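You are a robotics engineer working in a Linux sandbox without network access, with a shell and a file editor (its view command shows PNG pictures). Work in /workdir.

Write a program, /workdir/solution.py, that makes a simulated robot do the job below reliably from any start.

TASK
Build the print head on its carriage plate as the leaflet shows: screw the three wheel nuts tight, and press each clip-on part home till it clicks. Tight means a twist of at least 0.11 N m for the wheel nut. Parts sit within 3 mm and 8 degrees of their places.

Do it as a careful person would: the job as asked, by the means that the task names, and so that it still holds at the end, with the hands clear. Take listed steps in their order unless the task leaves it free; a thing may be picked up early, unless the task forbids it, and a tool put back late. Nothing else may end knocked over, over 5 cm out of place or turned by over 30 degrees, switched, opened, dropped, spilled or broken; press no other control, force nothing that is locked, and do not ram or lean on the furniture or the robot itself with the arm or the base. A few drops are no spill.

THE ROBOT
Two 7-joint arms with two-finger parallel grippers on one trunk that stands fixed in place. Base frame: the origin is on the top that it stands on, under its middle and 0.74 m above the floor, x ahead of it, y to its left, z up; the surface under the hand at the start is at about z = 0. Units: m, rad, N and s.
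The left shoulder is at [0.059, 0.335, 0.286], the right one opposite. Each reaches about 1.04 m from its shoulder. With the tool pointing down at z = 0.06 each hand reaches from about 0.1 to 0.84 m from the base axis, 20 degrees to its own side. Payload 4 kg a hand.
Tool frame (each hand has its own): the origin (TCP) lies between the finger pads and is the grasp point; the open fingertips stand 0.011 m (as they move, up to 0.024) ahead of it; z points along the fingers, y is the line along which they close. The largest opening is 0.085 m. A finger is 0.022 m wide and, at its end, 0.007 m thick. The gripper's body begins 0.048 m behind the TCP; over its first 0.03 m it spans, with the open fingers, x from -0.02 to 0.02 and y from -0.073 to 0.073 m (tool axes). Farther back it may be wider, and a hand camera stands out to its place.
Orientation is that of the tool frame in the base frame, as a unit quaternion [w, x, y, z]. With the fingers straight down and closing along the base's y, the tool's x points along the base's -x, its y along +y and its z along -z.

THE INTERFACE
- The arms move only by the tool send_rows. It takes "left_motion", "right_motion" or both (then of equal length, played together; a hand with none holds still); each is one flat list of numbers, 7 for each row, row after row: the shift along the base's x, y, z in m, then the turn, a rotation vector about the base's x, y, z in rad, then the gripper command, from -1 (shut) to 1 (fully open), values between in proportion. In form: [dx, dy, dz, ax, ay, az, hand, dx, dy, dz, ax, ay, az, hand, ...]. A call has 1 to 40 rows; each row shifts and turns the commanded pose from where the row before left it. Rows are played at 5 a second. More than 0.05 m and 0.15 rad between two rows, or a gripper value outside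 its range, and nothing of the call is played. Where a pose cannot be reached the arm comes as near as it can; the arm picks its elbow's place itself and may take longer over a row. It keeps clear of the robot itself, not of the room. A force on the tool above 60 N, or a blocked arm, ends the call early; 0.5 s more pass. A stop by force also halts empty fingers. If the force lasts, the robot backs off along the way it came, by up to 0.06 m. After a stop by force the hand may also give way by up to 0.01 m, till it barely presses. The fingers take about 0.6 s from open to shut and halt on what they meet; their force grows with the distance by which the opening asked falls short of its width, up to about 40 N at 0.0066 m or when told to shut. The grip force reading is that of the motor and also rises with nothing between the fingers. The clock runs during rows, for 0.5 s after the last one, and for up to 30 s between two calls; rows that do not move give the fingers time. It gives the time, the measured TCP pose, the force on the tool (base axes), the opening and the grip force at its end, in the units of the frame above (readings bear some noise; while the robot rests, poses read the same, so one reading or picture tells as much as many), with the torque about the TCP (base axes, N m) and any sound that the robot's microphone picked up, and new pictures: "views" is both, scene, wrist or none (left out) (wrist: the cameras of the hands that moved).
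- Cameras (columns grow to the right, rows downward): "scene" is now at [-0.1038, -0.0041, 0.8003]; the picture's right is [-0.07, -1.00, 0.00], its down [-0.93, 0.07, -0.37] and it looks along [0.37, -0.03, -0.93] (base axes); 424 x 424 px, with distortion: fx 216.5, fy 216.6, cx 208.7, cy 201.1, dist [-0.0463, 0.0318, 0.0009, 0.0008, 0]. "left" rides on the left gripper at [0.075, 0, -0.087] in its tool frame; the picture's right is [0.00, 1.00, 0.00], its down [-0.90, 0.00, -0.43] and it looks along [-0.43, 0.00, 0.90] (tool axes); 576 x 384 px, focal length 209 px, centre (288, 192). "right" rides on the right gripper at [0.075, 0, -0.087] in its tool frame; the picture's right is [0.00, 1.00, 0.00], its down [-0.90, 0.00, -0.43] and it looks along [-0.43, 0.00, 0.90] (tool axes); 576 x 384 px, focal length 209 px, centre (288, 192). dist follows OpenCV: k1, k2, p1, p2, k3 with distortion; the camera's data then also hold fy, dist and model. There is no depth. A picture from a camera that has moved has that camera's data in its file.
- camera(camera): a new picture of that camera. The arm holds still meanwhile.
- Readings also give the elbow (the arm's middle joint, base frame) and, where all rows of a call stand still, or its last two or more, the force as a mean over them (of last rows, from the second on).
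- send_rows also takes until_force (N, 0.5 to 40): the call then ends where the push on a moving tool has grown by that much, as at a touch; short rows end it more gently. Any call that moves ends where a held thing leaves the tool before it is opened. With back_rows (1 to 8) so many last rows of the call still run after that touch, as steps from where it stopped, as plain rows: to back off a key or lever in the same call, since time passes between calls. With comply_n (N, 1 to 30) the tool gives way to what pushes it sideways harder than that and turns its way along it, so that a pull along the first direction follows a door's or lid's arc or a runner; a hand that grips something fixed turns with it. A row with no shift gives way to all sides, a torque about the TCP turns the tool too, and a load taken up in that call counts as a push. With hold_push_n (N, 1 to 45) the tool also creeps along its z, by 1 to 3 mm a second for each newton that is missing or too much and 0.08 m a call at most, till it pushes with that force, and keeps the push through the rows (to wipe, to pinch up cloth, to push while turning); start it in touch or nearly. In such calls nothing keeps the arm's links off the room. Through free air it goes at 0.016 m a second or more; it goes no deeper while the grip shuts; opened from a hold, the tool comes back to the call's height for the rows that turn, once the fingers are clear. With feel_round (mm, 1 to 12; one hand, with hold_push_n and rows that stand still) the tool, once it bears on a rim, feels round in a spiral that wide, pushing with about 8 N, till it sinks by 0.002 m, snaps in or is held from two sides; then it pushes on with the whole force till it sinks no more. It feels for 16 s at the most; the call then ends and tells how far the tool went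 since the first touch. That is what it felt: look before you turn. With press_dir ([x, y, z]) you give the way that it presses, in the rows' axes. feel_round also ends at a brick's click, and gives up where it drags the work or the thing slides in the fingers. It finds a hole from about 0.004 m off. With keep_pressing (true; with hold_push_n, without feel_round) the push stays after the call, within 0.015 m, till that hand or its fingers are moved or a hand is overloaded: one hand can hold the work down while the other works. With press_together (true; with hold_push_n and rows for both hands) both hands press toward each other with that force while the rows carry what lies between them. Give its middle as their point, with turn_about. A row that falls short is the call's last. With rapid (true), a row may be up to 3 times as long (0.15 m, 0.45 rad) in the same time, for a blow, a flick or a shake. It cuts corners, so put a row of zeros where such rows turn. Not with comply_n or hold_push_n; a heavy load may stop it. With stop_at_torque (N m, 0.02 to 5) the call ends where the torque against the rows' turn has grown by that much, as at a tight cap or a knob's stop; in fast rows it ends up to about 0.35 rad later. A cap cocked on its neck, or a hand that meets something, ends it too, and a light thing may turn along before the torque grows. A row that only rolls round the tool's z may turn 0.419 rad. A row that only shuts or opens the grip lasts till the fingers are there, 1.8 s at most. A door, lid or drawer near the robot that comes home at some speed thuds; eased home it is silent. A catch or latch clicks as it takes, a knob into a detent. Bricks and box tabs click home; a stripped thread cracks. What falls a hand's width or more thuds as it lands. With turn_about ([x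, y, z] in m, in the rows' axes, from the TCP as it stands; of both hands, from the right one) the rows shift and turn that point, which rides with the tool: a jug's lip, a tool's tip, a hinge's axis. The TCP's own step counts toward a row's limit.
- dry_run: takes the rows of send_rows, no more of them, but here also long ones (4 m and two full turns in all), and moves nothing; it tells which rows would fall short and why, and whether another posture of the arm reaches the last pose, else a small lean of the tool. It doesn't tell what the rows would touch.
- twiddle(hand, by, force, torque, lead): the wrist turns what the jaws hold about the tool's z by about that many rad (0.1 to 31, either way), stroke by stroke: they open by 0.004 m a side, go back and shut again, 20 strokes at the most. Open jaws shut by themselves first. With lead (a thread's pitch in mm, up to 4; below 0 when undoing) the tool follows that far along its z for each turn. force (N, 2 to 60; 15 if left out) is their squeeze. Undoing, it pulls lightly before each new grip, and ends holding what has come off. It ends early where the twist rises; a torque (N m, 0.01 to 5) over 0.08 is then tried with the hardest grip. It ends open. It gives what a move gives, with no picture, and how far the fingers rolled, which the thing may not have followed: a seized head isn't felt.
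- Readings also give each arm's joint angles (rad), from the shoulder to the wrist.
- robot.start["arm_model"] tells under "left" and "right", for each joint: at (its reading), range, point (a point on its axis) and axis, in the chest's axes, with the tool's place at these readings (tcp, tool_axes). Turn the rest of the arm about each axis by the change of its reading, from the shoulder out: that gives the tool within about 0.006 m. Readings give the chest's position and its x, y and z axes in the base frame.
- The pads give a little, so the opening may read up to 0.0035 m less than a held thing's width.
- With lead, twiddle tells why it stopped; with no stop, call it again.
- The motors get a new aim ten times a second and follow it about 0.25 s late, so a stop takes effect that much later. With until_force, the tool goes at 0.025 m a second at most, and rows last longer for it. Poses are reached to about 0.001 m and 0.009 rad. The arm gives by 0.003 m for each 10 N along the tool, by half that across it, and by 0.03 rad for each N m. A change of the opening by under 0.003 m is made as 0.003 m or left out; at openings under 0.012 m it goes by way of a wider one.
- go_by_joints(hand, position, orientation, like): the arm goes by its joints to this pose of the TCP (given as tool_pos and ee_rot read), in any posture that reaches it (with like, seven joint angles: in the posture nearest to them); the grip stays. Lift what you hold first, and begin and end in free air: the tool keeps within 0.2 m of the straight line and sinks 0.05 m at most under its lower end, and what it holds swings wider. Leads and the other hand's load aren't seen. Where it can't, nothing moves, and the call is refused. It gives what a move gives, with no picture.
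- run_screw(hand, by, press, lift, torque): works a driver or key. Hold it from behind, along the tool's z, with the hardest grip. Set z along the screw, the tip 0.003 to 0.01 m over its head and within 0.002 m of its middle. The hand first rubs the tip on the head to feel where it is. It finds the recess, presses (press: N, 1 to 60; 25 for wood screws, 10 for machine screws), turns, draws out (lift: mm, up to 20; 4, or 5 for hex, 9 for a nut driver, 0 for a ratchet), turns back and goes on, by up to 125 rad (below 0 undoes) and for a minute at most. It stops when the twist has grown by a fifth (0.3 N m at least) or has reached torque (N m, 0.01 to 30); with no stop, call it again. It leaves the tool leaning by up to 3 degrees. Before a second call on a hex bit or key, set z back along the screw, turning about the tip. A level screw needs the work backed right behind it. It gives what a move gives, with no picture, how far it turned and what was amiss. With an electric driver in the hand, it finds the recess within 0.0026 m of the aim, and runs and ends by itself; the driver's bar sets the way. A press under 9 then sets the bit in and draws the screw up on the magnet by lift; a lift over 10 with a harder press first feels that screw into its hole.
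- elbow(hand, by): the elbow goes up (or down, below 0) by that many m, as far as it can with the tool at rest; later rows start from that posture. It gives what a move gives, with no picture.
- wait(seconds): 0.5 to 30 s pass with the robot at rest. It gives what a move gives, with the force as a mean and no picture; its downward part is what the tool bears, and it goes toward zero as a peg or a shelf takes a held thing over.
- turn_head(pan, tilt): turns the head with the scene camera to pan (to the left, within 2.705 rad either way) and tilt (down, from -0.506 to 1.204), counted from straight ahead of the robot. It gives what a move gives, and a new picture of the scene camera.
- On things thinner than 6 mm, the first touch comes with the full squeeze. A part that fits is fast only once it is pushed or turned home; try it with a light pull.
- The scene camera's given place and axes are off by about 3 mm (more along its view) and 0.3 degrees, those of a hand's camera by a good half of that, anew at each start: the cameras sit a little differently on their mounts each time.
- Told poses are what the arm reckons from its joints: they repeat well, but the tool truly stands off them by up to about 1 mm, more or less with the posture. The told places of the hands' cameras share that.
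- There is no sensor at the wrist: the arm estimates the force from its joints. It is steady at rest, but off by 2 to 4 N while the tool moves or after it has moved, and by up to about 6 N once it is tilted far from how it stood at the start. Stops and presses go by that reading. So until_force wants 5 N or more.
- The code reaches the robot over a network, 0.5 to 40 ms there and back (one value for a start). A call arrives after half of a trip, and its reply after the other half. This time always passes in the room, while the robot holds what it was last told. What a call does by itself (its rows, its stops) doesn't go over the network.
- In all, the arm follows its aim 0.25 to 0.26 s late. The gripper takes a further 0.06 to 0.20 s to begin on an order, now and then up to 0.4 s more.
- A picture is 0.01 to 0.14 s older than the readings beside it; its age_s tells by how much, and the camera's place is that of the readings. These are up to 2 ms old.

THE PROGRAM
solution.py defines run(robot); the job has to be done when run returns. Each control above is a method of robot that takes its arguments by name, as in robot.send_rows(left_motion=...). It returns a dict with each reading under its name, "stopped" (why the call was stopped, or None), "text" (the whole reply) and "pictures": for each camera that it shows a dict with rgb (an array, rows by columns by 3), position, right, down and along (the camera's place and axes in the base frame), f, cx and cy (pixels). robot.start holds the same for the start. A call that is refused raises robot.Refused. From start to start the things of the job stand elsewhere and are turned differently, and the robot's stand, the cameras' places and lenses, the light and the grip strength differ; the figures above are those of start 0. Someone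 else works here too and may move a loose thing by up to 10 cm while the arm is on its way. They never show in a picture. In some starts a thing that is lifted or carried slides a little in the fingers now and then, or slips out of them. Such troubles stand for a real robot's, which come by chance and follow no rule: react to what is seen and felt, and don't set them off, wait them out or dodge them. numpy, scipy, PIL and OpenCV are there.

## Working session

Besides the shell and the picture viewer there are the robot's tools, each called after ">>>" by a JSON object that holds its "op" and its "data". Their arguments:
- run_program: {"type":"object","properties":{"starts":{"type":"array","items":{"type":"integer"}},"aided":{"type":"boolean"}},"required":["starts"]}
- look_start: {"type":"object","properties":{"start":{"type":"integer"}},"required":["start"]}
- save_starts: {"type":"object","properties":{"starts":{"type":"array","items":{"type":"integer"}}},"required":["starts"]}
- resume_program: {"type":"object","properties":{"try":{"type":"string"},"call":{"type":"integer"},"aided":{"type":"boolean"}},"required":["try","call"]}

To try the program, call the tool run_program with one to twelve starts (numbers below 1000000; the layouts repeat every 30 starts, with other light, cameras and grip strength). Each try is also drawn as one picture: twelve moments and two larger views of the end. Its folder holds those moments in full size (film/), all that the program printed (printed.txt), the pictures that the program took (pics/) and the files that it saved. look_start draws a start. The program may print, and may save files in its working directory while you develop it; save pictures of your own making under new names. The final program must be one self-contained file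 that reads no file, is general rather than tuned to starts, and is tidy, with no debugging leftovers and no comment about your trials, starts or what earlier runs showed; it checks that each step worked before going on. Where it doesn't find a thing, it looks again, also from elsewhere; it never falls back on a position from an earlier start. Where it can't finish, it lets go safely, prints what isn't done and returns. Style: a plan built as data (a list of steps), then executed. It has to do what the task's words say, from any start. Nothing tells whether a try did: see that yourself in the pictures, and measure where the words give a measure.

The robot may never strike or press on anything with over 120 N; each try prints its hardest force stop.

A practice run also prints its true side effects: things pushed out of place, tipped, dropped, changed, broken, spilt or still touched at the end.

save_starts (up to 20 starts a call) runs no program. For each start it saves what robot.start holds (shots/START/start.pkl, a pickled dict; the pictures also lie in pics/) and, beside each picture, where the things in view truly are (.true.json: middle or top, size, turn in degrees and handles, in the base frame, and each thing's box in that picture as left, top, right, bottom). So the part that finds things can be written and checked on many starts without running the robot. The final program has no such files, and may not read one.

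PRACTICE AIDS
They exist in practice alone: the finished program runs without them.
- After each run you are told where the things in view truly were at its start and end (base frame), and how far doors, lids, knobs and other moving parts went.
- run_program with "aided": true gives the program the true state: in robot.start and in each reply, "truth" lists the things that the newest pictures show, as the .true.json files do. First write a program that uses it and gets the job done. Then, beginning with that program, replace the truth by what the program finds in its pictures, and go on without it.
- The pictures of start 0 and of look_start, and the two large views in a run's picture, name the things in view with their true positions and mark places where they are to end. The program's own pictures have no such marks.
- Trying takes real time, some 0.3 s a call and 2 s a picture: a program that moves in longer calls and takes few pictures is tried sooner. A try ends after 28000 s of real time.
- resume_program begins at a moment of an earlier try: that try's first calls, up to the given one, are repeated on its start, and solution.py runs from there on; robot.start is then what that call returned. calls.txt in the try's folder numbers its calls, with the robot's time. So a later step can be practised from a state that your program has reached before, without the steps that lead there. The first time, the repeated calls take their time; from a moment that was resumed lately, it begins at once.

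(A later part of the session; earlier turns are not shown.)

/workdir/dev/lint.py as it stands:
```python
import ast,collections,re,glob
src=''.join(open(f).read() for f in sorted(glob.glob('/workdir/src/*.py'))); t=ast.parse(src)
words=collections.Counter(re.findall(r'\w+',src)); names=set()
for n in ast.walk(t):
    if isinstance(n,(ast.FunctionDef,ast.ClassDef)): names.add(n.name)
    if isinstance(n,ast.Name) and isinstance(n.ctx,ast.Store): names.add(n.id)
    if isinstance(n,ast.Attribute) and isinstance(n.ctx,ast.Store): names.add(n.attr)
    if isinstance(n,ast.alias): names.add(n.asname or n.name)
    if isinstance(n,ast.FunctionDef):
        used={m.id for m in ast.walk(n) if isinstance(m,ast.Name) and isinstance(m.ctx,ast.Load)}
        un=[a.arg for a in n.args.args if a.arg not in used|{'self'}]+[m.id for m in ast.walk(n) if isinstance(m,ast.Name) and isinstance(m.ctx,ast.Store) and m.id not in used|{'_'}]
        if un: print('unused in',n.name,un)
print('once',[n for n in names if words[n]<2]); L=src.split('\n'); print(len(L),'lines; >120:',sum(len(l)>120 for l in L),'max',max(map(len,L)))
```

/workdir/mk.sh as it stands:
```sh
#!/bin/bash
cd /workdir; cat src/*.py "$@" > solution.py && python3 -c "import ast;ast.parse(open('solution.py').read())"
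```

>>> {"op": "run_program", "data": {"starts": [135,130,143,148], "aided": true}}

```text
start 135: the program ran to its end; ended at 1525 s after 586 calls; force stops 0; side effects: none; picture: runs/029_start135/film.png
truly, at the start (base frame, m): wheel spacer middle [0.205, 0.063, 0.014], turned -173.0 degrees; carriage wheel middle [0.124, -0.24, 0.005], turned -71.0 degrees; carriage wheel middle [0.268, 0.04, 0.014], turned -90.0 degrees; carriage wheel middle [0.268, 0.095, 0.014], turned -90.0 degrees; hot end middle [0.183, -0.337, 0.021], turned 117.0 degrees; wheel nut middle [0.27, 0.159, 0.016], turned -176.0 degrees; wheel nut middle [0.413, 0.099, 0.016], turned -166.0 degrees; wheel nut middle [0.312, 0.02, 0.016], turned -98.0 degrees; hot end saddle middle [0.219, -0.28, 0.025], turned -90.0 degrees; fan shroud middle [0.437, -0.427, 0.023], turned 173.0 degrees; hot end fan middle [0.345, -0.379, 0.014], turned 42.0 degrees; fan guard middle [0.263, -0.449, 0.014], turned -44.0 degrees; bed probe middle [0.318, 0.169, 0.017], turned -47.0 degrees; part blower middle [0.334, -0.46, 0.016], turned -14.0 degrees; belt grip middle [0.449, -0.05, 0.008], turned -83.0 degrees; belt grip middle [0.346, 0.05, 0.017], turned -175.0 degrees
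truly, at the end (base frame, m): wheel spacer middle [0.327, -0.111, 0.018], turned -171.0 degrees; carriage wheel middle [0.287, -0.145, 0.028], turned -87.0 degrees; wheel spacer middle [0.287, -0.145, 0.018], turned -122.0 degrees; carriage wheel middle [0.327, -0.111, 0.028], turned -97.0 degrees; wheel spacer middle [0.327, -0.181, 0.018], turned -66.0 degrees; carriage wheel middle [0.327, -0.181, 0.028], turned -88.0 degrees; hot end middle [0.23, -0.145, 0.031], turned -90.0 degrees; wheel nut middle [0.327, -0.18, 0.041], turned 161.0 degrees; wheel nut middle [0.287, -0.145, 0.041], turned -154.0 degrees; wheel nut middle [0.327, -0.11, 0.041], turned -110.0 degrees; hot end saddle middle [0.231, -0.145, 0.029], turned -90.0 degrees; hot end clamp middle [0.252, -0.145, 0.046], turned 90.0 degrees; fan shroud middle [0.226, -0.145, 0.032], turned -90.0 degrees; fan guard middle [0.226, -0.145, 0.056], turned 0.0 degrees; bed probe middle [0.22, -0.095, 0.021], turned -90.0 degrees; part blower middle [0.22, -0.191, 0.02], turned -90.0 degrees
The print head is built.
sim 1525s real 2344s cpu 70s rss 437 calls 586 ['the wheel is not between the fingers', 'the wheel is not where it was']

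start 130: the program ran to its end; ended at 1343 s after 510 calls; force stops 0; side effects: none; picture: runs/029_start130/film.png
truly, at the start (base frame, m): wheel spacer middle [0.258, 0.235, 0.014], turned -90.0 degrees; carriage wheel middle [0.326, 0.243, 0.014], turned -52.0 degrees; wheel spacer middle [0.129, 0.317, 0.005], turned -109.0 degrees; carriage wheel middle [0.318, 0.29, 0.014], turned -90.0 degrees; wheel spacer middle [0.271, 0.449, 0.014], turned 85.0 degrees; carriage wheel middle [0.339, 0.363, 0.014], turned -81.0 degrees; hot end middle [0.134, -0.012, 0.011], turned -158.0 degrees; wheel nut middle [0.388, 0.351, 0.016], turned -56.0 degrees; wheel nut middle [0.447, 0.414, 0.016], turned -44.0 degrees; wheel nut middle [0.387, 0.28, 0.016], turned -49.0 degrees; hot end saddle middle [0.269, -0.03, 0.025], turned -90.0 degrees; hot end clamp middle [0.272, -0.214, 0.015], turned 39.0 degrees; fan shroud middle [0.398, -0.146, 0.028], turned -76.0 degrees; hot end fan middle [0.463, -0.123, 0.014], turned 81.0 degrees; fan guard middle [0.281, -0.091, 0.014], turned 157.0 degrees; bed probe middle [0.466, 0.34, 0.017], turned 8.0 degrees
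truly, at the end (base frame, m): carriage wheel middle [0.377, 0.07, 0.028], turned -67.0 degrees; wheel spacer middle [0.336, 0.106, 0.018], turned 95.0 degrees; carriage wheel middle [0.337, 0.105, 0.028], turned -126.0 degrees; wheel spacer middle [0.377, 0.071, 0.018], turned 10.0 degrees; wheel nut middle [0.376, 0.07, 0.041], turned -100.0 degrees; wheel nut middle [0.336, 0.105, 0.041], turned -64.0 degrees; hot end saddle middle [0.28, 0.105, 0.029], turned -90.0 degrees; fan shroud middle [0.275, 0.105, 0.032], turned -90.0 degrees; fan guard middle [0.275, 0.105, 0.056], turned -180.0 degrees; bed probe middle [0.269, 0.155, 0.021], turned -90.0 degrees; part blower middle [0.27, 0.06, 0.02], turned -90.0 degrees; belt grip middle [0.334, 0.049, 0.021], turned -90.0 degrees; belt grip middle [0.334, 0.161, 0.021], turned -90.0 degrees; yellow filament refill middle [0.653, -0.425, 0.075], turned -95.0 degrees; purple filament refill middle [0.653, -0.425, 0.025], turned -87.0 degrees; print head leaflet middle [0.617, 0.185, 0.133], turned -89.0 degrees
The print head is built.
sim 1343s real 2142s cpu 60s rss 441 calls 510 ['the spacer is not between the fingers', 'slid belt grip', 'no mount belt grip']

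start 143: the program ran to its end; ended at 1374 s after 532 calls; force stops 0; side effects: none; picture: runs/029_start143/film.png
truly, at the start (base frame, m): wheel spacer middle [0.208, 0.235, 0.014], turned -90.0 degrees; carriage wheel middle [0.227, 0.301, 0.014], turned -136.0 degrees; carriage wheel middle [0.268, 0.29, 0.014], turned -90.0 degrees; wheel spacer middle [0.227, 0.367, 0.014], turned -10.0 degrees; carriage wheel middle [0.258, 0.429, 0.014], turned -145.0 degrees; hot end middle [0.216, -0.095, 0.02], turned -90.0 degrees; wheel nut middle [0.342, 0.441, 0.016], turned 38.0 degrees; wheel nut middle [0.308, 0.387, 0.016], turned -7.0 degrees; wheel nut middle [0.396, 0.335, 0.016], turned -123.0 degrees; hot end saddle middle [0.219, -0.03, 0.025], turned -90.0 degrees; hot end clamp middle [0.208, -0.165, 0.015], turned -80.0 degrees; fan shroud middle [0.314, -0.257, 0.023], turned 106.0 degrees; hot end fan middle [0.33, -0.197, 0.014], turned 159.0 degrees; fan guard middle [0.257, -0.162, 0.014], turned 8.0 degrees; bed probe middle [0.307, 0.222, 0.017], turned -19.0 degrees; part blower middle [0.403, -0.129, 0.016], turned 16.0 degrees
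truly, at the end (base frame, m): carriage wheel middle [0.326, 0.07, 0.028], turned -168.0 degrees; wheel spacer middle [0.326, 0.07, 0.018], turned 31.0 degrees; carriage wheel middle [0.286, 0.105, 0.028], turned -111.0 degrees; wheel spacer middle [0.286, 0.105, 0.018], turned -64.0 degrees; wheel nut middle [0.327, 0.07, 0.041], turned -35.0 degrees; wheel nut middle [0.286, 0.105, 0.041], turned -67.0 degrees; hot end saddle middle [0.23, 0.105, 0.029], turned -90.0 degrees; fan shroud middle [0.225, 0.105, 0.032], turned -90.0 degrees; fan guard middle [0.225, 0.105, 0.056], turned 0.0 degrees; bed probe middle [0.219, 0.155, 0.021], turned -90.0 degrees; part blower middle [0.22, 0.059, 0.02], turned -90.0 degrees; belt grip middle [0.284, 0.161, 0.021], turned 90.0 degrees; belt grip middle [0.285, 0.049, 0.021], turned 90.0 degrees; yellow filament refill middle [0.603, -0.425, 0.075], turned -95.0 degrees; purple filament refill middle [0.603, -0.425, 0.025], turned -87.0 degrees; spiral vase middle [0.633, 0.57, 0.035], turned 90.0 degrees
The print head is built.
sim 1374s real 2224s cpu 59s rss 441 calls 532 []

start 148: the program ran to its end; ended at 1578 s after 604 calls; force stops 0; side effects: none; picture: runs/029_start148/film.png
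truly, at the start (base frame, m): carriage wheel middle [0.268, 0.14, 0.014], turned -90.0 degrees; carriage wheel middle [0.407, 0.181, 0.014], turned 115.0 degrees; hot end middle [0.147, -0.261, 0.011], turned -180.0 degrees; wheel nut middle [0.406, 0.257, 0.016], turned 33.0 degrees; wheel nut middle [0.319, 0.222, 0.016], turned -38.0 degrees; wheel nut middle [0.25, 0.205, 0.016], turned 110.0 degrees; hot end saddle middle [0.087, -0.187, 0.016], turned -153.0 degrees; fan shroud middle [0.318, -0.185, 0.028], turned -90.0 degrees; hot end fan middle [0.239, -0.377, 0.014], turned -7.0 degrees; fan guard middle [0.295, -0.336, 0.014], turned 91.0 degrees; bed probe middle [0.287, 0.278, 0.017], turned 128.0 degrees; part blower middle [0.265, -0.267, 0.016], turned -133.0 degrees; belt grip middle [0.402, -0.037, 0.017], turned -38.0 degrees; belt grip middle [0.395, -0.167, 0.017], turned 27.0 degrees; print head leaflet middle [0.568, -0.045, 0.133], turned -90.0 degrees; spiral vase middle [0.633, 0.42, 0.035], turned 90.0 degrees
truly, at the end (base frame, m): wheel spacer middle [0.326, -0.08, 0.018], turned -83.0 degrees; carriage wheel middle [0.286, -0.045, 0.028], turned -66.0 degrees; carriage wheel middle [0.327, -0.08, 0.028], turned -105.0 degrees; wheel spacer middle [0.286, -0.045, 0.018], turned -129.0 degrees; carriage wheel middle [0.327, -0.01, 0.028], turned 101.0 degrees; hot end middle [0.229, -0.045, 0.031], turned -90.0 degrees; wheel nut middle [0.326, -0.01, 0.041], turned 35.0 degrees; wheel nut middle [0.326, -0.08, 0.041], turned -76.0 degrees; wheel nut middle [0.286, -0.045, 0.041], turned 90.0 degrees; hot end saddle middle [0.23, -0.045, 0.029], turned -90.0 degrees; hot end clamp middle [0.251, -0.045, 0.046], turned 90.0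 degrees; fan shroud middle [0.225, -0.045, 0.032], turned -90.0 degrees; hot end fan middle [0.225, -0.045, 0.052], turned 0.0 degrees; fan guard middle [0.225, -0.045, 0.056], turned 180.0 degrees; bed probe middle [0.219, 0.005, 0.021], turned -90.0 degrees; part blower middle [0.22, -0.09, 0.02], turned -90.0 degrees
The print head is built.
sim 1578s real 2374s cpu 69s rss 442 calls 604 ['the guard has slipped out of the fingers', 'the guard has slipped out of the fingers']
```

```bash
cd /workdir && ./mk.sh && python3 dev/lint.py; wc -l solution.py; diff -rq src src_v9
```

```text
once ['__post_init__', 'run']
1989 lines; >120: 0 max 120
1988 solution.py
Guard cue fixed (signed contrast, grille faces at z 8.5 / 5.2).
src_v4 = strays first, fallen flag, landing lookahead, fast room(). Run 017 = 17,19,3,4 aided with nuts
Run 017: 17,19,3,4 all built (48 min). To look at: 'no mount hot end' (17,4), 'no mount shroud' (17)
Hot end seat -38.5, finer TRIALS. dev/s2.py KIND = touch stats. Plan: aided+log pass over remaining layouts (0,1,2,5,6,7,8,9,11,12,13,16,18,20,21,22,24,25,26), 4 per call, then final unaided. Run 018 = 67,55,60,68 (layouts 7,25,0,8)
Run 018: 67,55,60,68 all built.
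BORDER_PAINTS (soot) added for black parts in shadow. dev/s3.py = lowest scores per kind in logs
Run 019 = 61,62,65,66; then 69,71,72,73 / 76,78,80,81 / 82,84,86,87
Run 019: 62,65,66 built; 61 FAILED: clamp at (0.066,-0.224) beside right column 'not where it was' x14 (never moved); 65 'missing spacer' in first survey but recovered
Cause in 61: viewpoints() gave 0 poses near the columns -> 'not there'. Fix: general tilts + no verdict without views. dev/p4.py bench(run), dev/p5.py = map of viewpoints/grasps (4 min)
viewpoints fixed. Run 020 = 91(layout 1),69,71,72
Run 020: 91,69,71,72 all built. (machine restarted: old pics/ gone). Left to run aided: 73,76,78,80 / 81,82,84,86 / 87
```

```bash
cd /workdir && sed -n 1,520p solution.py
```

```text
"""Builds the print head on its carriage plate, in the order of the leaflet.

Lengths of shapes are given in mm, everything else in m and rad. A part's own frame is the one it has
on the finished plate: x to the right, y towards the wheels, z up, the origin under its middle.
"""
from collections import namedtuple
from contextlib import suppress
from dataclasses import dataclass, replace
from functools import cached_property, lru_cache, partial
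from itertools import product

import cv2
import numpy as np
from scipy.optimize import linprog
from scipy.spatial import ConvexHull
from scipy.spatial.transform import Rotation

MM = 0.001
UP = np.array([0.0, 0.0, 1.0])
SIDES = [sign * axis for axis in np.eye(3) for sign in (1, -1)]


# ---------------------------------------------------------------- poses (4 x 4 matrices)

def turn(vector):
    return Rotation.from_rotvec(vector).as_matrix()


def turn_of(matrix):
    return Rotation.from_matrix(matrix[:3, :3]).as_rotvec()


def pose(place=(0, 0, 0), rotation=np.eye(3)):
    result = np.eye(4)
    result[:3, :3], result[:3, 3] = rotation, place
    return result


def spin(x=0.0, y=0.0, z=0.0):
    return pose(rotation=turn([x, y, z]))


def shift(x=0.0, y=0.0, z=0.0):
    return pose((x, y, z))


def inverse(frame):
    return pose(-frame[:3, :3].T @ frame[:3, 3], frame[:3, :3].T)


def apply(frame, points):
    return np.asarray(points) @ frame[:3, :3].T + frame[:3, 3]


def turned_about(frame, point, rotation):
    return pose(point) @ pose(rotation=rotation) @ pose(-point) @ frame


def twisted(frame, twist):
    """The frame after a small shift and turn, both in its own axes."""
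    return frame @ pose(twist[:3], turn(twist[3:]))


def twist_between(first, second):
    step = inverse(first) @ second
    return np.r_[step[:3, 3], turn_of(step)]


def norm(vector):
    return np.linalg.norm(vector, axis=-1)


def unit(vector):
    return vector / (norm(vector)[..., None] + 1e-12)


def wrap(angle):
    return (angle + np.pi) % (2 * np.pi) - np.pi


# ---------------------------------------------------------------- shapes made of convex pieces

Piece = namedtuple("Piece", "corners paint")
Mark = namedtuple("Mark", "line normal paint", defaults=[None])     # a line on a face; with a paint, a patch


def box(x0, x1, y0, y1, z0, z1, paint):
    return Piece(MM * np.array([(x, y, z) for x in (x0, x1) for y in (y0, y1) for z in (z0, z1)]), paint)


def prism(outline, z0, z1, paint):
    return Piece(MM * np.array([(x, y, z) for x, y in outline for z in (z0, z1)]), paint)


def circle(radius, z, at=(0, 0)):
    angles = np.linspace(0, 2 * np.pi, 25)
    return np.c_[at[0] + 1.005 * radius * np.cos(angles), at[1] + 1.005 * radius * np.sin(angles), np.full(25, z)]


def lathe(profile, paint, at=(0, 0)):
    """A round piece about z, from (radius, z) pairs."""
    return Piece(MM * np.vstack([circle(radius, z, at)[:-1] for radius, z in profile]), paint)


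def lathe_y(profile, height, paint):
    """A round piece about a line along y, from (radius, y) pairs."""
    return Piece(lathe(profile, paint).corners[:, [0, 2, 1]] + MM * height * UP, paint)


def ring(radius, z, paint=None):
    """A round mark on a part's top or, at z = 0, on its underside."""
    return Mark(MM * circle(radius, z), UP if z else -UP, paint)


def oblong(x, y, z, paint=None):
    return Mark(MM * np.array([(-x, -y, z), (x, -y, z), (x, y, z), (-x, y, z), (-x, -y, z)]), UP if z else -UP, paint)


class Solid:
    """Convex pieces that can hide things and be bumped into."""

    def __init__(self, pieces):
        self.pieces = pieces
        self.hulls = [ConvexHull(piece.corners) for piece in pieces]
        faces = [hull.equations[np.unique(hull.equations.round(5) + 0.0, axis=0, return_index=True)[1]]
                 for hull in self.hulls]
        self.planes = np.vstack(faces)
        self.firsts = np.cumsum([0] + [len(face) for face in faces[:-1]])
        self.corners = np.vstack([piece.corners for piece in pieces])
        self.middle = (self.corners.min(0) + self.corners.max(0)) / 2
        self.radius = norm(self.corners - self.middle).max()

    def gaps(self, points):
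        """Distance of each point from each piece, below zero inside it."""
        return np.maximum.reduceat(points @ self.planes[:, :3].T + self.planes[:, 3], self.firsts, axis=1)

    def hides(self, points, eye, grown=-0.12 * MM):
        """Which points have a piece between them and the eye."""
        height = points @ self.planes[:, :3].T + self.planes[:, 3] - grown
        slope = (eye - points) @ self.planes[:, :3].T
        crossing = -height / np.where(np.abs(slope) < 1e-12, 1e-12, slope)
        enter = np.maximum.reduceat(np.where(slope <= -1e-12, crossing, 0), self.firsts, axis=1)
        leave = np.minimum.reduceat(np.where(slope > -1e-12, crossing, 1), self.firsts, axis=1)
        return (np.maximum(enter, 0) < np.minimum(leave, 1)).any(1)


class Shape(Solid):
    """A solid with sample points on its edges and faces, to lay over pictures."""

    def __init__(self, pieces, marks=(), spacing=1.3 * MM, ups=SIDES):
        super().__init__(pieces)
        self.marks = marks
        self.ups = np.array(ups)        # the directions that may point up when it lies on flat ground
        self.paints = np.array([piece.paint for piece in pieces])
        edges = [edge for index in range(len(pieces)) for edge in self._edges_of(index)]
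        edges += [(a, b, mark.normal, mark.normal, -1) for mark in marks for a, b in zip(mark.line, mark.line[1:])]
        rows = []
        for a, b, left, right, index in edges:
            count = max(1, round(norm(b - a) / spacing))
            rows += [np.r_[a + (b - a) * (k + 0.5) / count, unit(b - a), left, right, index, norm(b - a) / count]
                     for k in range(count)]
        rows = np.array(rows)
        owner = rows[:, 12].astype(int)
        alike = (self.paints[None] == self.paints[owner][:, None]) & (np.arange(len(pieces)) != owner[:, None])
        buried = (self.gaps(rows[:, :3]) < np.where(alike, 0.05 * MM, -0.1 * MM)).any(1) & (owner >= 0)
        rows, self.owner = rows[~buried], owner[~buried]
        self.points, self.along, self.left, self.right = (rows[:, k:k + 3] for k in (0, 3, 6, 9))
        self.length = rows[:, 13]
        self.rounded = ((self.left * self.right).sum(1) > 0.94) & (self.owner >= 0)
        self.cloud = np.vstack([self.points[::2], self._skin(2.5 * spacing)])

    def _edges_of(self, index):
        hull = self.hulls[index]
        for face, (corners, neighbours) in enumerate(zip(hull.simplices, hull.neighbors)):
            for opposite, other in enumerate(neighbours):
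                left, right = hull.equations[face, :3], hull.equations[other, :3]
                if other > face and left @ right < 0.9995:
                    a, b = hull.points[np.delete(corners, opposite)]
                    yield a, b, left, right, index

    def _skin(self, spacing):
        """Points spread evenly over the outer faces."""
        triangles = np.vstack([hull.points[hull.simplices] for hull in self.hulls])
        normals = np.vstack([hull.equations[:, :3] for hull in self.hulls])
        sides = triangles[:, 1:] - triangles[:, :1]
        total = np.cumsum(norm(np.cross(sides[:, 0], sides[:, 1])) / 2)
        chosen = np.searchsorted(total, np.arange(spacing ** 2 / 2, total[-1], spacing ** 2))
        weights = np.arange(len(chosen))[:, None] * np.array([0.75488, 0.56984]) % 1
        weights = np.where(weights.sum(1, keepdims=True) > 1, 1 - weights, weights)
        points = triangles[chosen, 0] + np.einsum("nk,nkd->nd", weights, sides[chosen])
        return points[self.gaps(points + 0.1 * MM * normals[chosen]).min(1) > 0]


# ---------------------------------------------------------------- the parts, the board and the hand

# Where a part can be taken: the point between the pads, the axis they close along, the width there,
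# and how far past the point the fingertips should reach.
Handle = namedtuple("Handle", "point axis width depth")


def handle(point, axis, width, depth=3):
    return Handle(MM * np.array(point, float), np.eye(3)["xyz".index(axis)], MM * width, MM * depth)


@dataclass(eq=False)
class Kind:
    name: str
    paint: str                  # the one to look for
    shape: Shape
    handles: list
    turns: int = 1              # how many turns about z leave it the same; 0 if it is round
    two_sided: bool = False     # whether it is the same upside down
    twins: tuple = ()           # turned frames in which its outline is the same; only details tell them apart
    bias: float = 0.45          # how much those details must tell against its being upright

    @cached_property
    def painted(self):
        return np.vstack([piece.corners for piece in self.shape.pieces if piece.paint == self.paint])

    @cached_property
    def spot(self):
        return (self.painted.min(0) + self.painted.max(0)) / 2


def rolled(axis, height, count):
    """The frames turned by equal steps about a level axis so many mm high."""
    return tuple(turned_about(np.eye(4), MM * height * UP, turn(2 * np.pi * k / count * np.eye(3)["xy".index(axis)]))
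                 for k in range(1, count))


def both_sides(x0, x1, *rest):
    return [box(x0, x1, *rest), box(-x1, -x0, *rest)]


SPACER = Kind("spacer", "red", Shape(
    [lathe([(6, 0), (6, 10)], "red")], [ring(3.5, 10, "hollow"), ring(3.5, 0, "hollow")], 1.0 * MM),
    [handle((0, 0, 5), "x", 12), handle((0, 0, 5), "z", 10)], turns=0, two_sided=True)
WHEEL = Kind("wheel", "black", Shape(
    [lathe([(9.5, 0), (12, 2.5), (12, 7.5), (9.5, 10)], "black")],
    [ring(radius, z, paint) for z in (0, 10) for radius, paint in ((8.3, "metal"), (2.9, "any"))]),
    [handle((0, 0, 5), "x", 24), handle((0, 0, 5), "z", 10)], turns=0, two_sided=True)
NUT = Kind("nut", "blue", Shape(
    [lathe([(10.3, 6), (10.3, 14)], "blue"), lathe([(6, 0), (6, 6)], "blue")],
    [ring(2.6, 14, "hollow"), ring(3.5, 0, "hollow")]),
    [handle((0, 0, 10), "x", 20.6, 4), handle((0, 0, 7), "z", 14)], turns=0)
SADDLE = Kind("saddle", "green", Shape(
    [box(-13.5, 13.5, -30, 27, 0, 7, "green"), box(-18, 18, -30, -25.2, 0, 7, "green"),
     box(-18, 18, 12.2, 27, 0, 7, "green"), *both_sides(10, 13.5, -11.5, 10, 6, 12, "green"),
     *both_sides(6.7, 13.7, 17.1, 22.1, 6, 31.6, "green")]),
    [handle((0, -1, 6), "x", 27), handle((0, -1.5, 3.5), "y", 57), handle((0, -18, 3.5), "z", 7)])
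HOT_END = Kind("hot end", "red", Shape(
    [lathe_y([(11, -11), (11, 13.1)], 11, "metal"), lathe_y([(7.9, 13.1), (7.9, 18.5)], 11, "metal"),
     lathe_y([(6, 18.5), (6, 24.6)], 11, "metal"), lathe_y([(7.9, 24.6), (7.9, 28.7)], 11, "metal"),
     box(-7.8, 7.8, -25.3, -14.8, 1, 17.7, "red"), lathe_y([(3.5, -25.3), (3.5, -28.5), (0.7, -31.2)], 11, "any")],
    ups=unit(np.array([(0, 0, 1), (3, 0, 1), (-3, 0, 1), (0, 1, 0), (0, -1, 0)]))),
    [handle((0, 1, 11), "x", 22), handle((0, -1.25, 11), "y", 59.9), handle((0, 1, 11), "z", 22)])
CLAMP = Kind("clamp", "orange", Shape(
    [box(-16.8, 16.8, -5.5, 5.5, 0, 11, "orange")], [oblong(14.3, 3.1, 0, "hollow")]),
    [handle((0, 0, 5.5), "x", 33.6, 2.5), handle((0, 0, 5.5), "y", 11, 1), handle((0, 0, 5.5), "z", 11)],
    turns=2, twins=rolled("x", 5.5, 4), bias=1.3)
SHROUD = Kind("shroud", "white", Shape(
    [*both_sides(14.2, 18.2, -18.2, 18.2, 0, 31, "white"), box(-18.2, 18.2, -18.2, 18.2, 31, 37.5, "white")],
    [oblong(16, 16, 37.5), ring(13, 35.5, "any")]),
    [handle((0, 0, 28), "x", 36.4, 5), handle((0, 0, 33), "y", 36.4)], turns=2)
FAN = Kind("fan", "black", Shape(
    [box(-15, 15, -15, 15, 0, 10, "black")], [ring(6.5, 10, "orange")]),
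    [handle((0, 0, 7), "x", 30, 2.5), handle((0, 0, 5), "z", 10)], turns=4)
GUARD = Kind("guard", "yellow", Shape(
    [box(-17.8, 17.8, -17.8, 17.8, 0, 8.7, "yellow")]),
    [handle((0, 0, 5), "x", 35.6, 2.5), handle((0, 0, 4.35), "z", 8.7)], turns=4, twins=rolled("x", 4.35, 2))
# The rings of its grille (gap, bar, gap, bar) on the upper and on the lower face.
GRILLE = MM * np.array([[circle(radius, z) for radius in (5.5, 7.8, 10, 12.3)] for z in (8.5, 5.2)])
BLOWER = Kind("blower", "teal", Shape(
    [box(-15, 15, -15, 15, 0, 13, "black"),
     prism([(-13.5, -15), (8, -15), (-18.2, -32), (-23.8, -29.2)], 0, 9.6, "teal")], [ring(5.7, 13, "metal")]),
    [handle((12, 0, 6.5), "y", 30), handle((0, 0, 6.5), "x", 30), handle((0, 0, 6.5), "z", 13)])
PROBE = Kind("probe", "purple", Shape(
    [box(-7, 7, -14, 14, 0, 15, "purple"), lathe_y([(5, -14), (5, -20), (3.1, -24)], 8, "white"),
     lathe_y([(0.8, -24), (0.8, -32)], 8, "any")], [oblong(4.3, 9.3, 0, "hollow")]),
    [handle((0, 0, 7.5), "x", 14, -1), handle((0, 0, 7.5), "z", 15), handle((0, -19, 8), "x", 10, 2)],
    twins=rolled("y", 7.5, 4))
BELT_GRIP = Kind("belt grip", "grey", Shape(
    [box(-9, 9, -7.5, 7.5, 0, 9, "grey"), box(-9, 9, -7.5, -1, 9, 15, "grey"), box(-9, 9, 1, 7.5, 9, 15, "grey")],
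    [oblong(9, 1, 15, "any"), oblong(5.3, 4.3, 0, "hollow")]),
    [handle((0, 0, 6), "y", 15, 2), handle((0, 0, 6), "x", 18, 2), handle((0, 0, 7.5), "z", 15)], turns=2)

# The board's frame has its origin in the middle of the plate's top, which lies this high over the table.
PLATE_TOP = 0.013
PLATE_HALF = (71.5, 75.5)
STUDS = [(-35, 58), (35, 58), (0, 18)]
STUD_HEIGHT = 32.5
BOSSES = [(-56, 16, 4.75, 3.75), (56, 16, 4.75, 3.75), (-50, -40, 3.75, 8.75), (50, -40, 6.75, 8.75),
          (0, -34, 4.75, 13.75)]


def plate_shape():
    """Studs, bosses and those stretches of the plate's rim that its jig leaves free."""
    x, y = PLATE_HALF
    stretches = [[(a * x, b * 15, 0), (a * x, b * 55, 0)] for a in (1, -1) for b in (1, -1)]
    stretches += [[(b * 15, a * y, 0), (b * 52, a * y, 0)] for a in (1, -1) for b in (1, -1)]
    pieces = [box(u - w, u + w, v - d, v + d, 0, 3, "black") for u, v, w, d in BOSSES]
    pieces += [lathe([(2.5, 0), (2.5, STUD_HEIGHT)], "metal", at) for at in STUDS]
    return Shape(pieces, [Mark(MM * np.array(line), UP) for line in stretches], 1.8 * MM)


PLATE = plate_shape()
BOARD = Shape([box(-360, 360, -110, 170, -13, -4, "wood"), box(-72, 72, -76, 76, -4, 0, "metal"),
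               box(-360, 360, -110, -104, -4, 0, "wood"), box(-360, 360, 164, 170, -4, 0, "wood"),
               *both_sides(354, 360, -110, 170, -4, 0, "wood"), box(-351, -229, 155, 163, -4, 21, "wood"),
               box(-78, 78, -82, 82, -4, -0.5, "grey")], spacing=3 * MM)
LEAFLET_FOOT, LEAFLET_LEAN = 0.2, 0.53       # it stands behind the board and leans back


def fingertip(opening):
    """How far the fingertips stand ahead of the TCP; they swing on links."""
    return np.sqrt(0.05715 ** 2 - (opening / 2 - 0.0049) ** 2) - 0.032


WRIST = [lathe([(60, -370), (60, -250), (48, -85)], "hand"), box(30, 92, -17, 17, -122, -78, "hand")]


def hand_pieces(opening):
    tip, half = fingertip(opening) / MM, opening / 2 / MM
    pieces = [box(-22, 22, -45, 45, -85, -48, "hand")]
    pad = [(7.5, 0), (11, 3.5), (11, 38), (-11, 38), (-11, 3.5), (-7.5, 0)]
    back = [(6.5, 6), (11, 6), (12.7, 10), (12.7, 40), (6.5, 40)]
    heel = [(6.5, 38), (16, 38), (35, 47), (42, 65), (6.5, 48)]
    knuckle = [(half - 1, tip - 40), (half + 12, tip - 39), (half + 40, tip - 65), (66, -70), (6, -62)]
    for side in (1, -1):
        corners = [[(x, half + y, tip - z) for x, z in pad for y in (0, 6.7)],
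                   *([(x, half + y, tip - z) for x in (-8, 8) for y, z in link] for link in (back, heel)),
                   [(x, y, z) for x in (-19.5, 19.5) for y, z in knuckle]]
        pieces += [Piece(MM * np.multiply(points, (1, side, 1)), "hand") for points in corners]
    return pieces


@lru_cache(maxsize=None)
def hand_solid(millimetres, with_wrist=False):
    return Solid(hand_pieces(millimetres * MM) + WRIST * with_wrist)


# One of these bears each arm, and one the head.
COLUMN = Solid([lathe([(50, 0), (50, 330)], "robot"), lathe([(62, 0), (62, 12)], "robot")])


# ---------------------------------------------------------------- the plan: the leaflet's steps

# The seat is in mm on the plate. A part is lined up `hover` mm over it, and has found its way in once it is
# under `entry` mm.
Step = namedtuple("Step", "action kind seat hover entry", defaults=[9, 2.2])

PLAN = [*(Step("lay", SPACER, (*stud, 0), hover=36, entry=29) for stud in STUDS),
        *(Step("lay", WHEEL, (*stud, 10), hover=26, entry=19) for stud in STUDS),
        *(Step("screw", NUT, (*stud, 20.5), hover=16, entry=8) for stud in STUDS),
        Step("clip", SADDLE, (0, -36.7, 0)),
        Step("lay", HOT_END, (0, -38.5, 7), hover=26),
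        Step("clip", CLAMP, (0, -17.1, 27.4)),
        Step("clip", SHROUD, (0, -43, 0), hover=26),
        Step("clip", FAN, (0, -43, 34)),
        Step("clip", GUARD, (0, -43, 38.3)),
        Step("clip", BLOWER, (50, -40, 0)),
        Step("clip", PROBE, (-50, -40, 0)),
        Step("clip", BELT_GRIP, (-56, 16, 0)),
        Step("clip", BELT_GRIP, (56, 16, 0))]


def seat_of(step, board):
    return board @ pose(MM * np.array(step.seat))


def seats(kind, board):
    return [seat_of(step, board) for step in PLAN if step.kind is kind]


# ---------------------------------------------------------------- laying shapes over pictures

Edges = namedtuple("Edges", "points found across weight")


class View:
    """One picture of a hand's camera, with what stood in the way when it was taken."""

    def __init__(self, picture, arm):
        self.arm, self.tool = arm, arm.tool
        axes = np.array([picture["right"], picture["down"], picture["along"]]).T
        self.told = pose(picture["position"], Rotation.from_matrix(axes).as_matrix())
        self.focal, self.centre = picture["f"], np.array([picture["cx"], picture["cy"]]) - 0.5
        self.rgb = picture["rgb"]
        self.image = cv2.GaussianBlur(self.rgb.astype(np.float32), (0, 0), 0.6)
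        self.size = np.array(self.rgb.shape[1::-1])
        self.blinds = [(hand_solid(round(arm.opening / MM)), self.tool)] + [(COLUMN, foot) for foot in arm.feet]

    @property
    def camera(self):
        return self.told @ self.arm.trim

    @cached_property
    def layers(self):
        return Layers(self)

    def project(self, points):
        local = apply(inverse(self.camera), points)
        return local[..., :2] / np.maximum(local[..., 2:], 0.005) * self.focal + self.centre

    def ray(self, pixels):
        flat = (np.asarray(pixels) - self.centre) / self.focal
        return np.concatenate([flat, np.ones_like(flat[..., :1])], axis=-1) @ self.camera[:3, :3].T

    def on_level(self, pixels, height):
        eye, ray = self.camera[:3, 3], self.ray(pixels)
        return eye + ray * ((height - eye[2]) / np.minimum(ray[..., 2], -1e-3))[..., None]

    def sample(self, pixels, image=None):
        pixels = np.asarray(pixels, np.float32)
        return cv2.remap(self.image if image is None else image, pixels[..., 0], pixels[..., 1], cv2.INTER_LINEAR,
                         borderMode=cv2.BORDER_REPLICATE)

    def shows(self, points, others=()):
        """Which points are in the frame and hidden neither by the hand nor by the other solids."""
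        pixels, eye = self.project(points), self.camera[:3, 3]
        shown = ((pixels > 4) & (pixels < self.size - 5)).all(1)
        for solid, frame in [*self.blinds, *others]:
            back = inverse(frame)
            local, source = apply(back, points), apply(back, eye)
            way = unit(source - local)
            near = shown & (norm(np.cross(solid.middle - local, way)) < solid.radius)
            if near.any():
                shown[near] = ~solid.hides(local[near], source, 0.6 * MM)
        return shown

    def outline(self, shape, frame, others=()):
        """Indices of the shape's edge points that show, and whether each lies on a silhouette."""
        eye = apply(inverse(frame), self.camera[:3, 3])
        way = unit(eye - shape.points)
        left, right = (shape.left * way).sum(1), (shape.right * way).sum(1)
        silhouette = (left > 0) != (right > 0)
        chosen = np.flatnonzero(np.where(shape.rounded, silhouette, np.maximum(left, right) > 0.05))
        chosen = chosen[self.shows(apply(frame, shape.points[chosen]), others)]
        chosen = chosen[~shape.hides(shape.points[chosen], eye)]
        return chosen, silhouette[chosen]

    def edges(self, shape, frame, reach, others=()):
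        """The picture's edges within so many pixels of the shape's."""
        chosen, silhouette = self.outline(shape, frame, others)
        if len(chosen) < 3:
            return Edges(np.zeros((0, 3)), np.zeros((0, 2)), np.zeros((0, 2)), np.zeros(0))
        points = shape.points[chosen]
        pixels = self.project(apply(frame, points))
        along = unit(self.project(apply(frame, points + 0.1 * MM * shape.along[chosen])) - pixels)
        across = along[:, ::-1] * [1, -1]
        steps = np.arange(-reach - 1, reach + 1.01, 0.5)
        lines = pixels[:, None] + steps[:, None] * across[:, None]
        profile = sum(self.sample(lines + aside * along[:, None]) for aside in (-0.8, 0, 0.8)) / 3
        slope = norm(profile[:, 2:] - profile[:, :-2])
        before, here, after = slope[:, :-2], slope[:, 1:-1], slope[:, 2:]
        merit = np.minimum(here, 40 + 0.2 * here) * (here >= before) * (here > after)
        merit *= np.exp(-0.5 * (steps[2:-2] / (0.8 * reach)) ** 2)
        best = np.arange(len(chosen)), merit.argmax(1)
        bend = np.minimum(before[best] - 2 * here[best] + after[best], -1e-6)
        offset = steps[2:-2][best[1]] + 0.5 * np.clip(0.5 * (before[best] - after[best]) / bend, -0.5, 0.5)
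        weight = np.clip((here[best] - 5) / 20, 0, 1) * (merit[best] > 0)
        weight *= np.minimum(shape.length[chosen] / (1.3 * MM), 1.5)

        # A crease that runs close beside another edge is blurred into it.
        apart = pixels[None] - pixels[:, None]
        sideways = np.abs((apart * across[:, None]).sum(2))
        beside = (np.abs((apart * along[:, None]).sum(2)) < 1.5) & (sideways > 0.5) & (np.abs(across @ across.T) > 0.8)
        weight *= np.where(silhouette, 1, np.clip((np.where(beside, sideways, 9).min(1) - 2.5) / 2, 0, 1))
        return Edges(points, pixels + offset[:, None] * across, across, weight)


def spread(shifts, turns):
    """Standard deviations of a pose, from mm and degrees along or about x, y and z."""
    return np.r_[MM * np.broadcast_to(shifts, 3), np.radians(np.broadcast_to(turns, 3))]


def edge_equations(view, frame, edges, reach):
    """Weighted misses in pixels, and how a twist of the shape and one of the camera change them."""
    relative = inverse(view.camera) @ frame
    local = apply(relative, edges.points)
    flat = local[:, :2] / local[:, 2:]
    miss = ((flat * view.focal + view.centre - edges.found) * edges.across).sum(1)
    pull = np.c_[edges.across, -(edges.across * flat).sum(1)] * view.focal / local[:, 2:]
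    own = pull @ relative[:3, :3]
    trust = np.sqrt(edges.weight / (1 + (miss / max(0.35, reach / 4)) ** 2)) / max(0.6, reach / 3)
    return (trust * miss, trust[:, None] * np.c_[own, np.cross(edges.points, own)],
            -trust[:, None] * np.c_[pull, np.cross(local, pull)])


def fit(views, shape, guess, doubt, reaches=(4, 3, 2, 1.5, 1.5), others=(), level=False):
    """The pose near the guess at which the shape's edges lie on those of the pictures.

    The doubt is along the shape's own axes or, with level, along the base's.
    """
    frame = guess
    axes = np.kron(np.eye(2), guess[:3, :3] if level else np.eye(3)) / doubt[:, None]
    for reach in reaches:
        found = [view.edges(shape, frame, reach, others) for view in views]
        for _ in range(2):
            misses, slopes, _ = zip(*(edge_equations(view, frame, edges, reach) for view, edges in zip(views, found)))
            misses, slopes = np.concatenate([*misses, axes @ twist_between(guess, frame)]), np.vstack([*slopes, axes])
            frame = twisted(frame, -np.linalg.solve(slopes.T @ slopes, slopes.T @ misses))
    return frame


def agreement(views, shape, frame, others=()):
    """The share of the shape's edges that the pictures confirm, and how many edge points show."""
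    hits = []
    for view in views:
        edges = view.edges(shape, frame, 2, others)
        miss = norm(view.project(apply(frame, edges.points)) - edges.found)
        hits.append(np.minimum(3 * edges.weight, 1) * np.exp(-0.5 * (miss / 0.6) ** 2))
    hits = np.concatenate(hits)
    return (hits.mean() if len(hits) else 0.0), len(hits)


def calibrate(views, guess, others=()):
    """Finds the plate, and with it how each hand's camera sits on its mount."""
    arms = list(dict.fromkeys(view.arm for view in views))
    doubts = np.concatenate([spread((20, 20, 0.01), (0.05, 0.05, 10))] + [spread(3, 0.4)] * len(arms))
```

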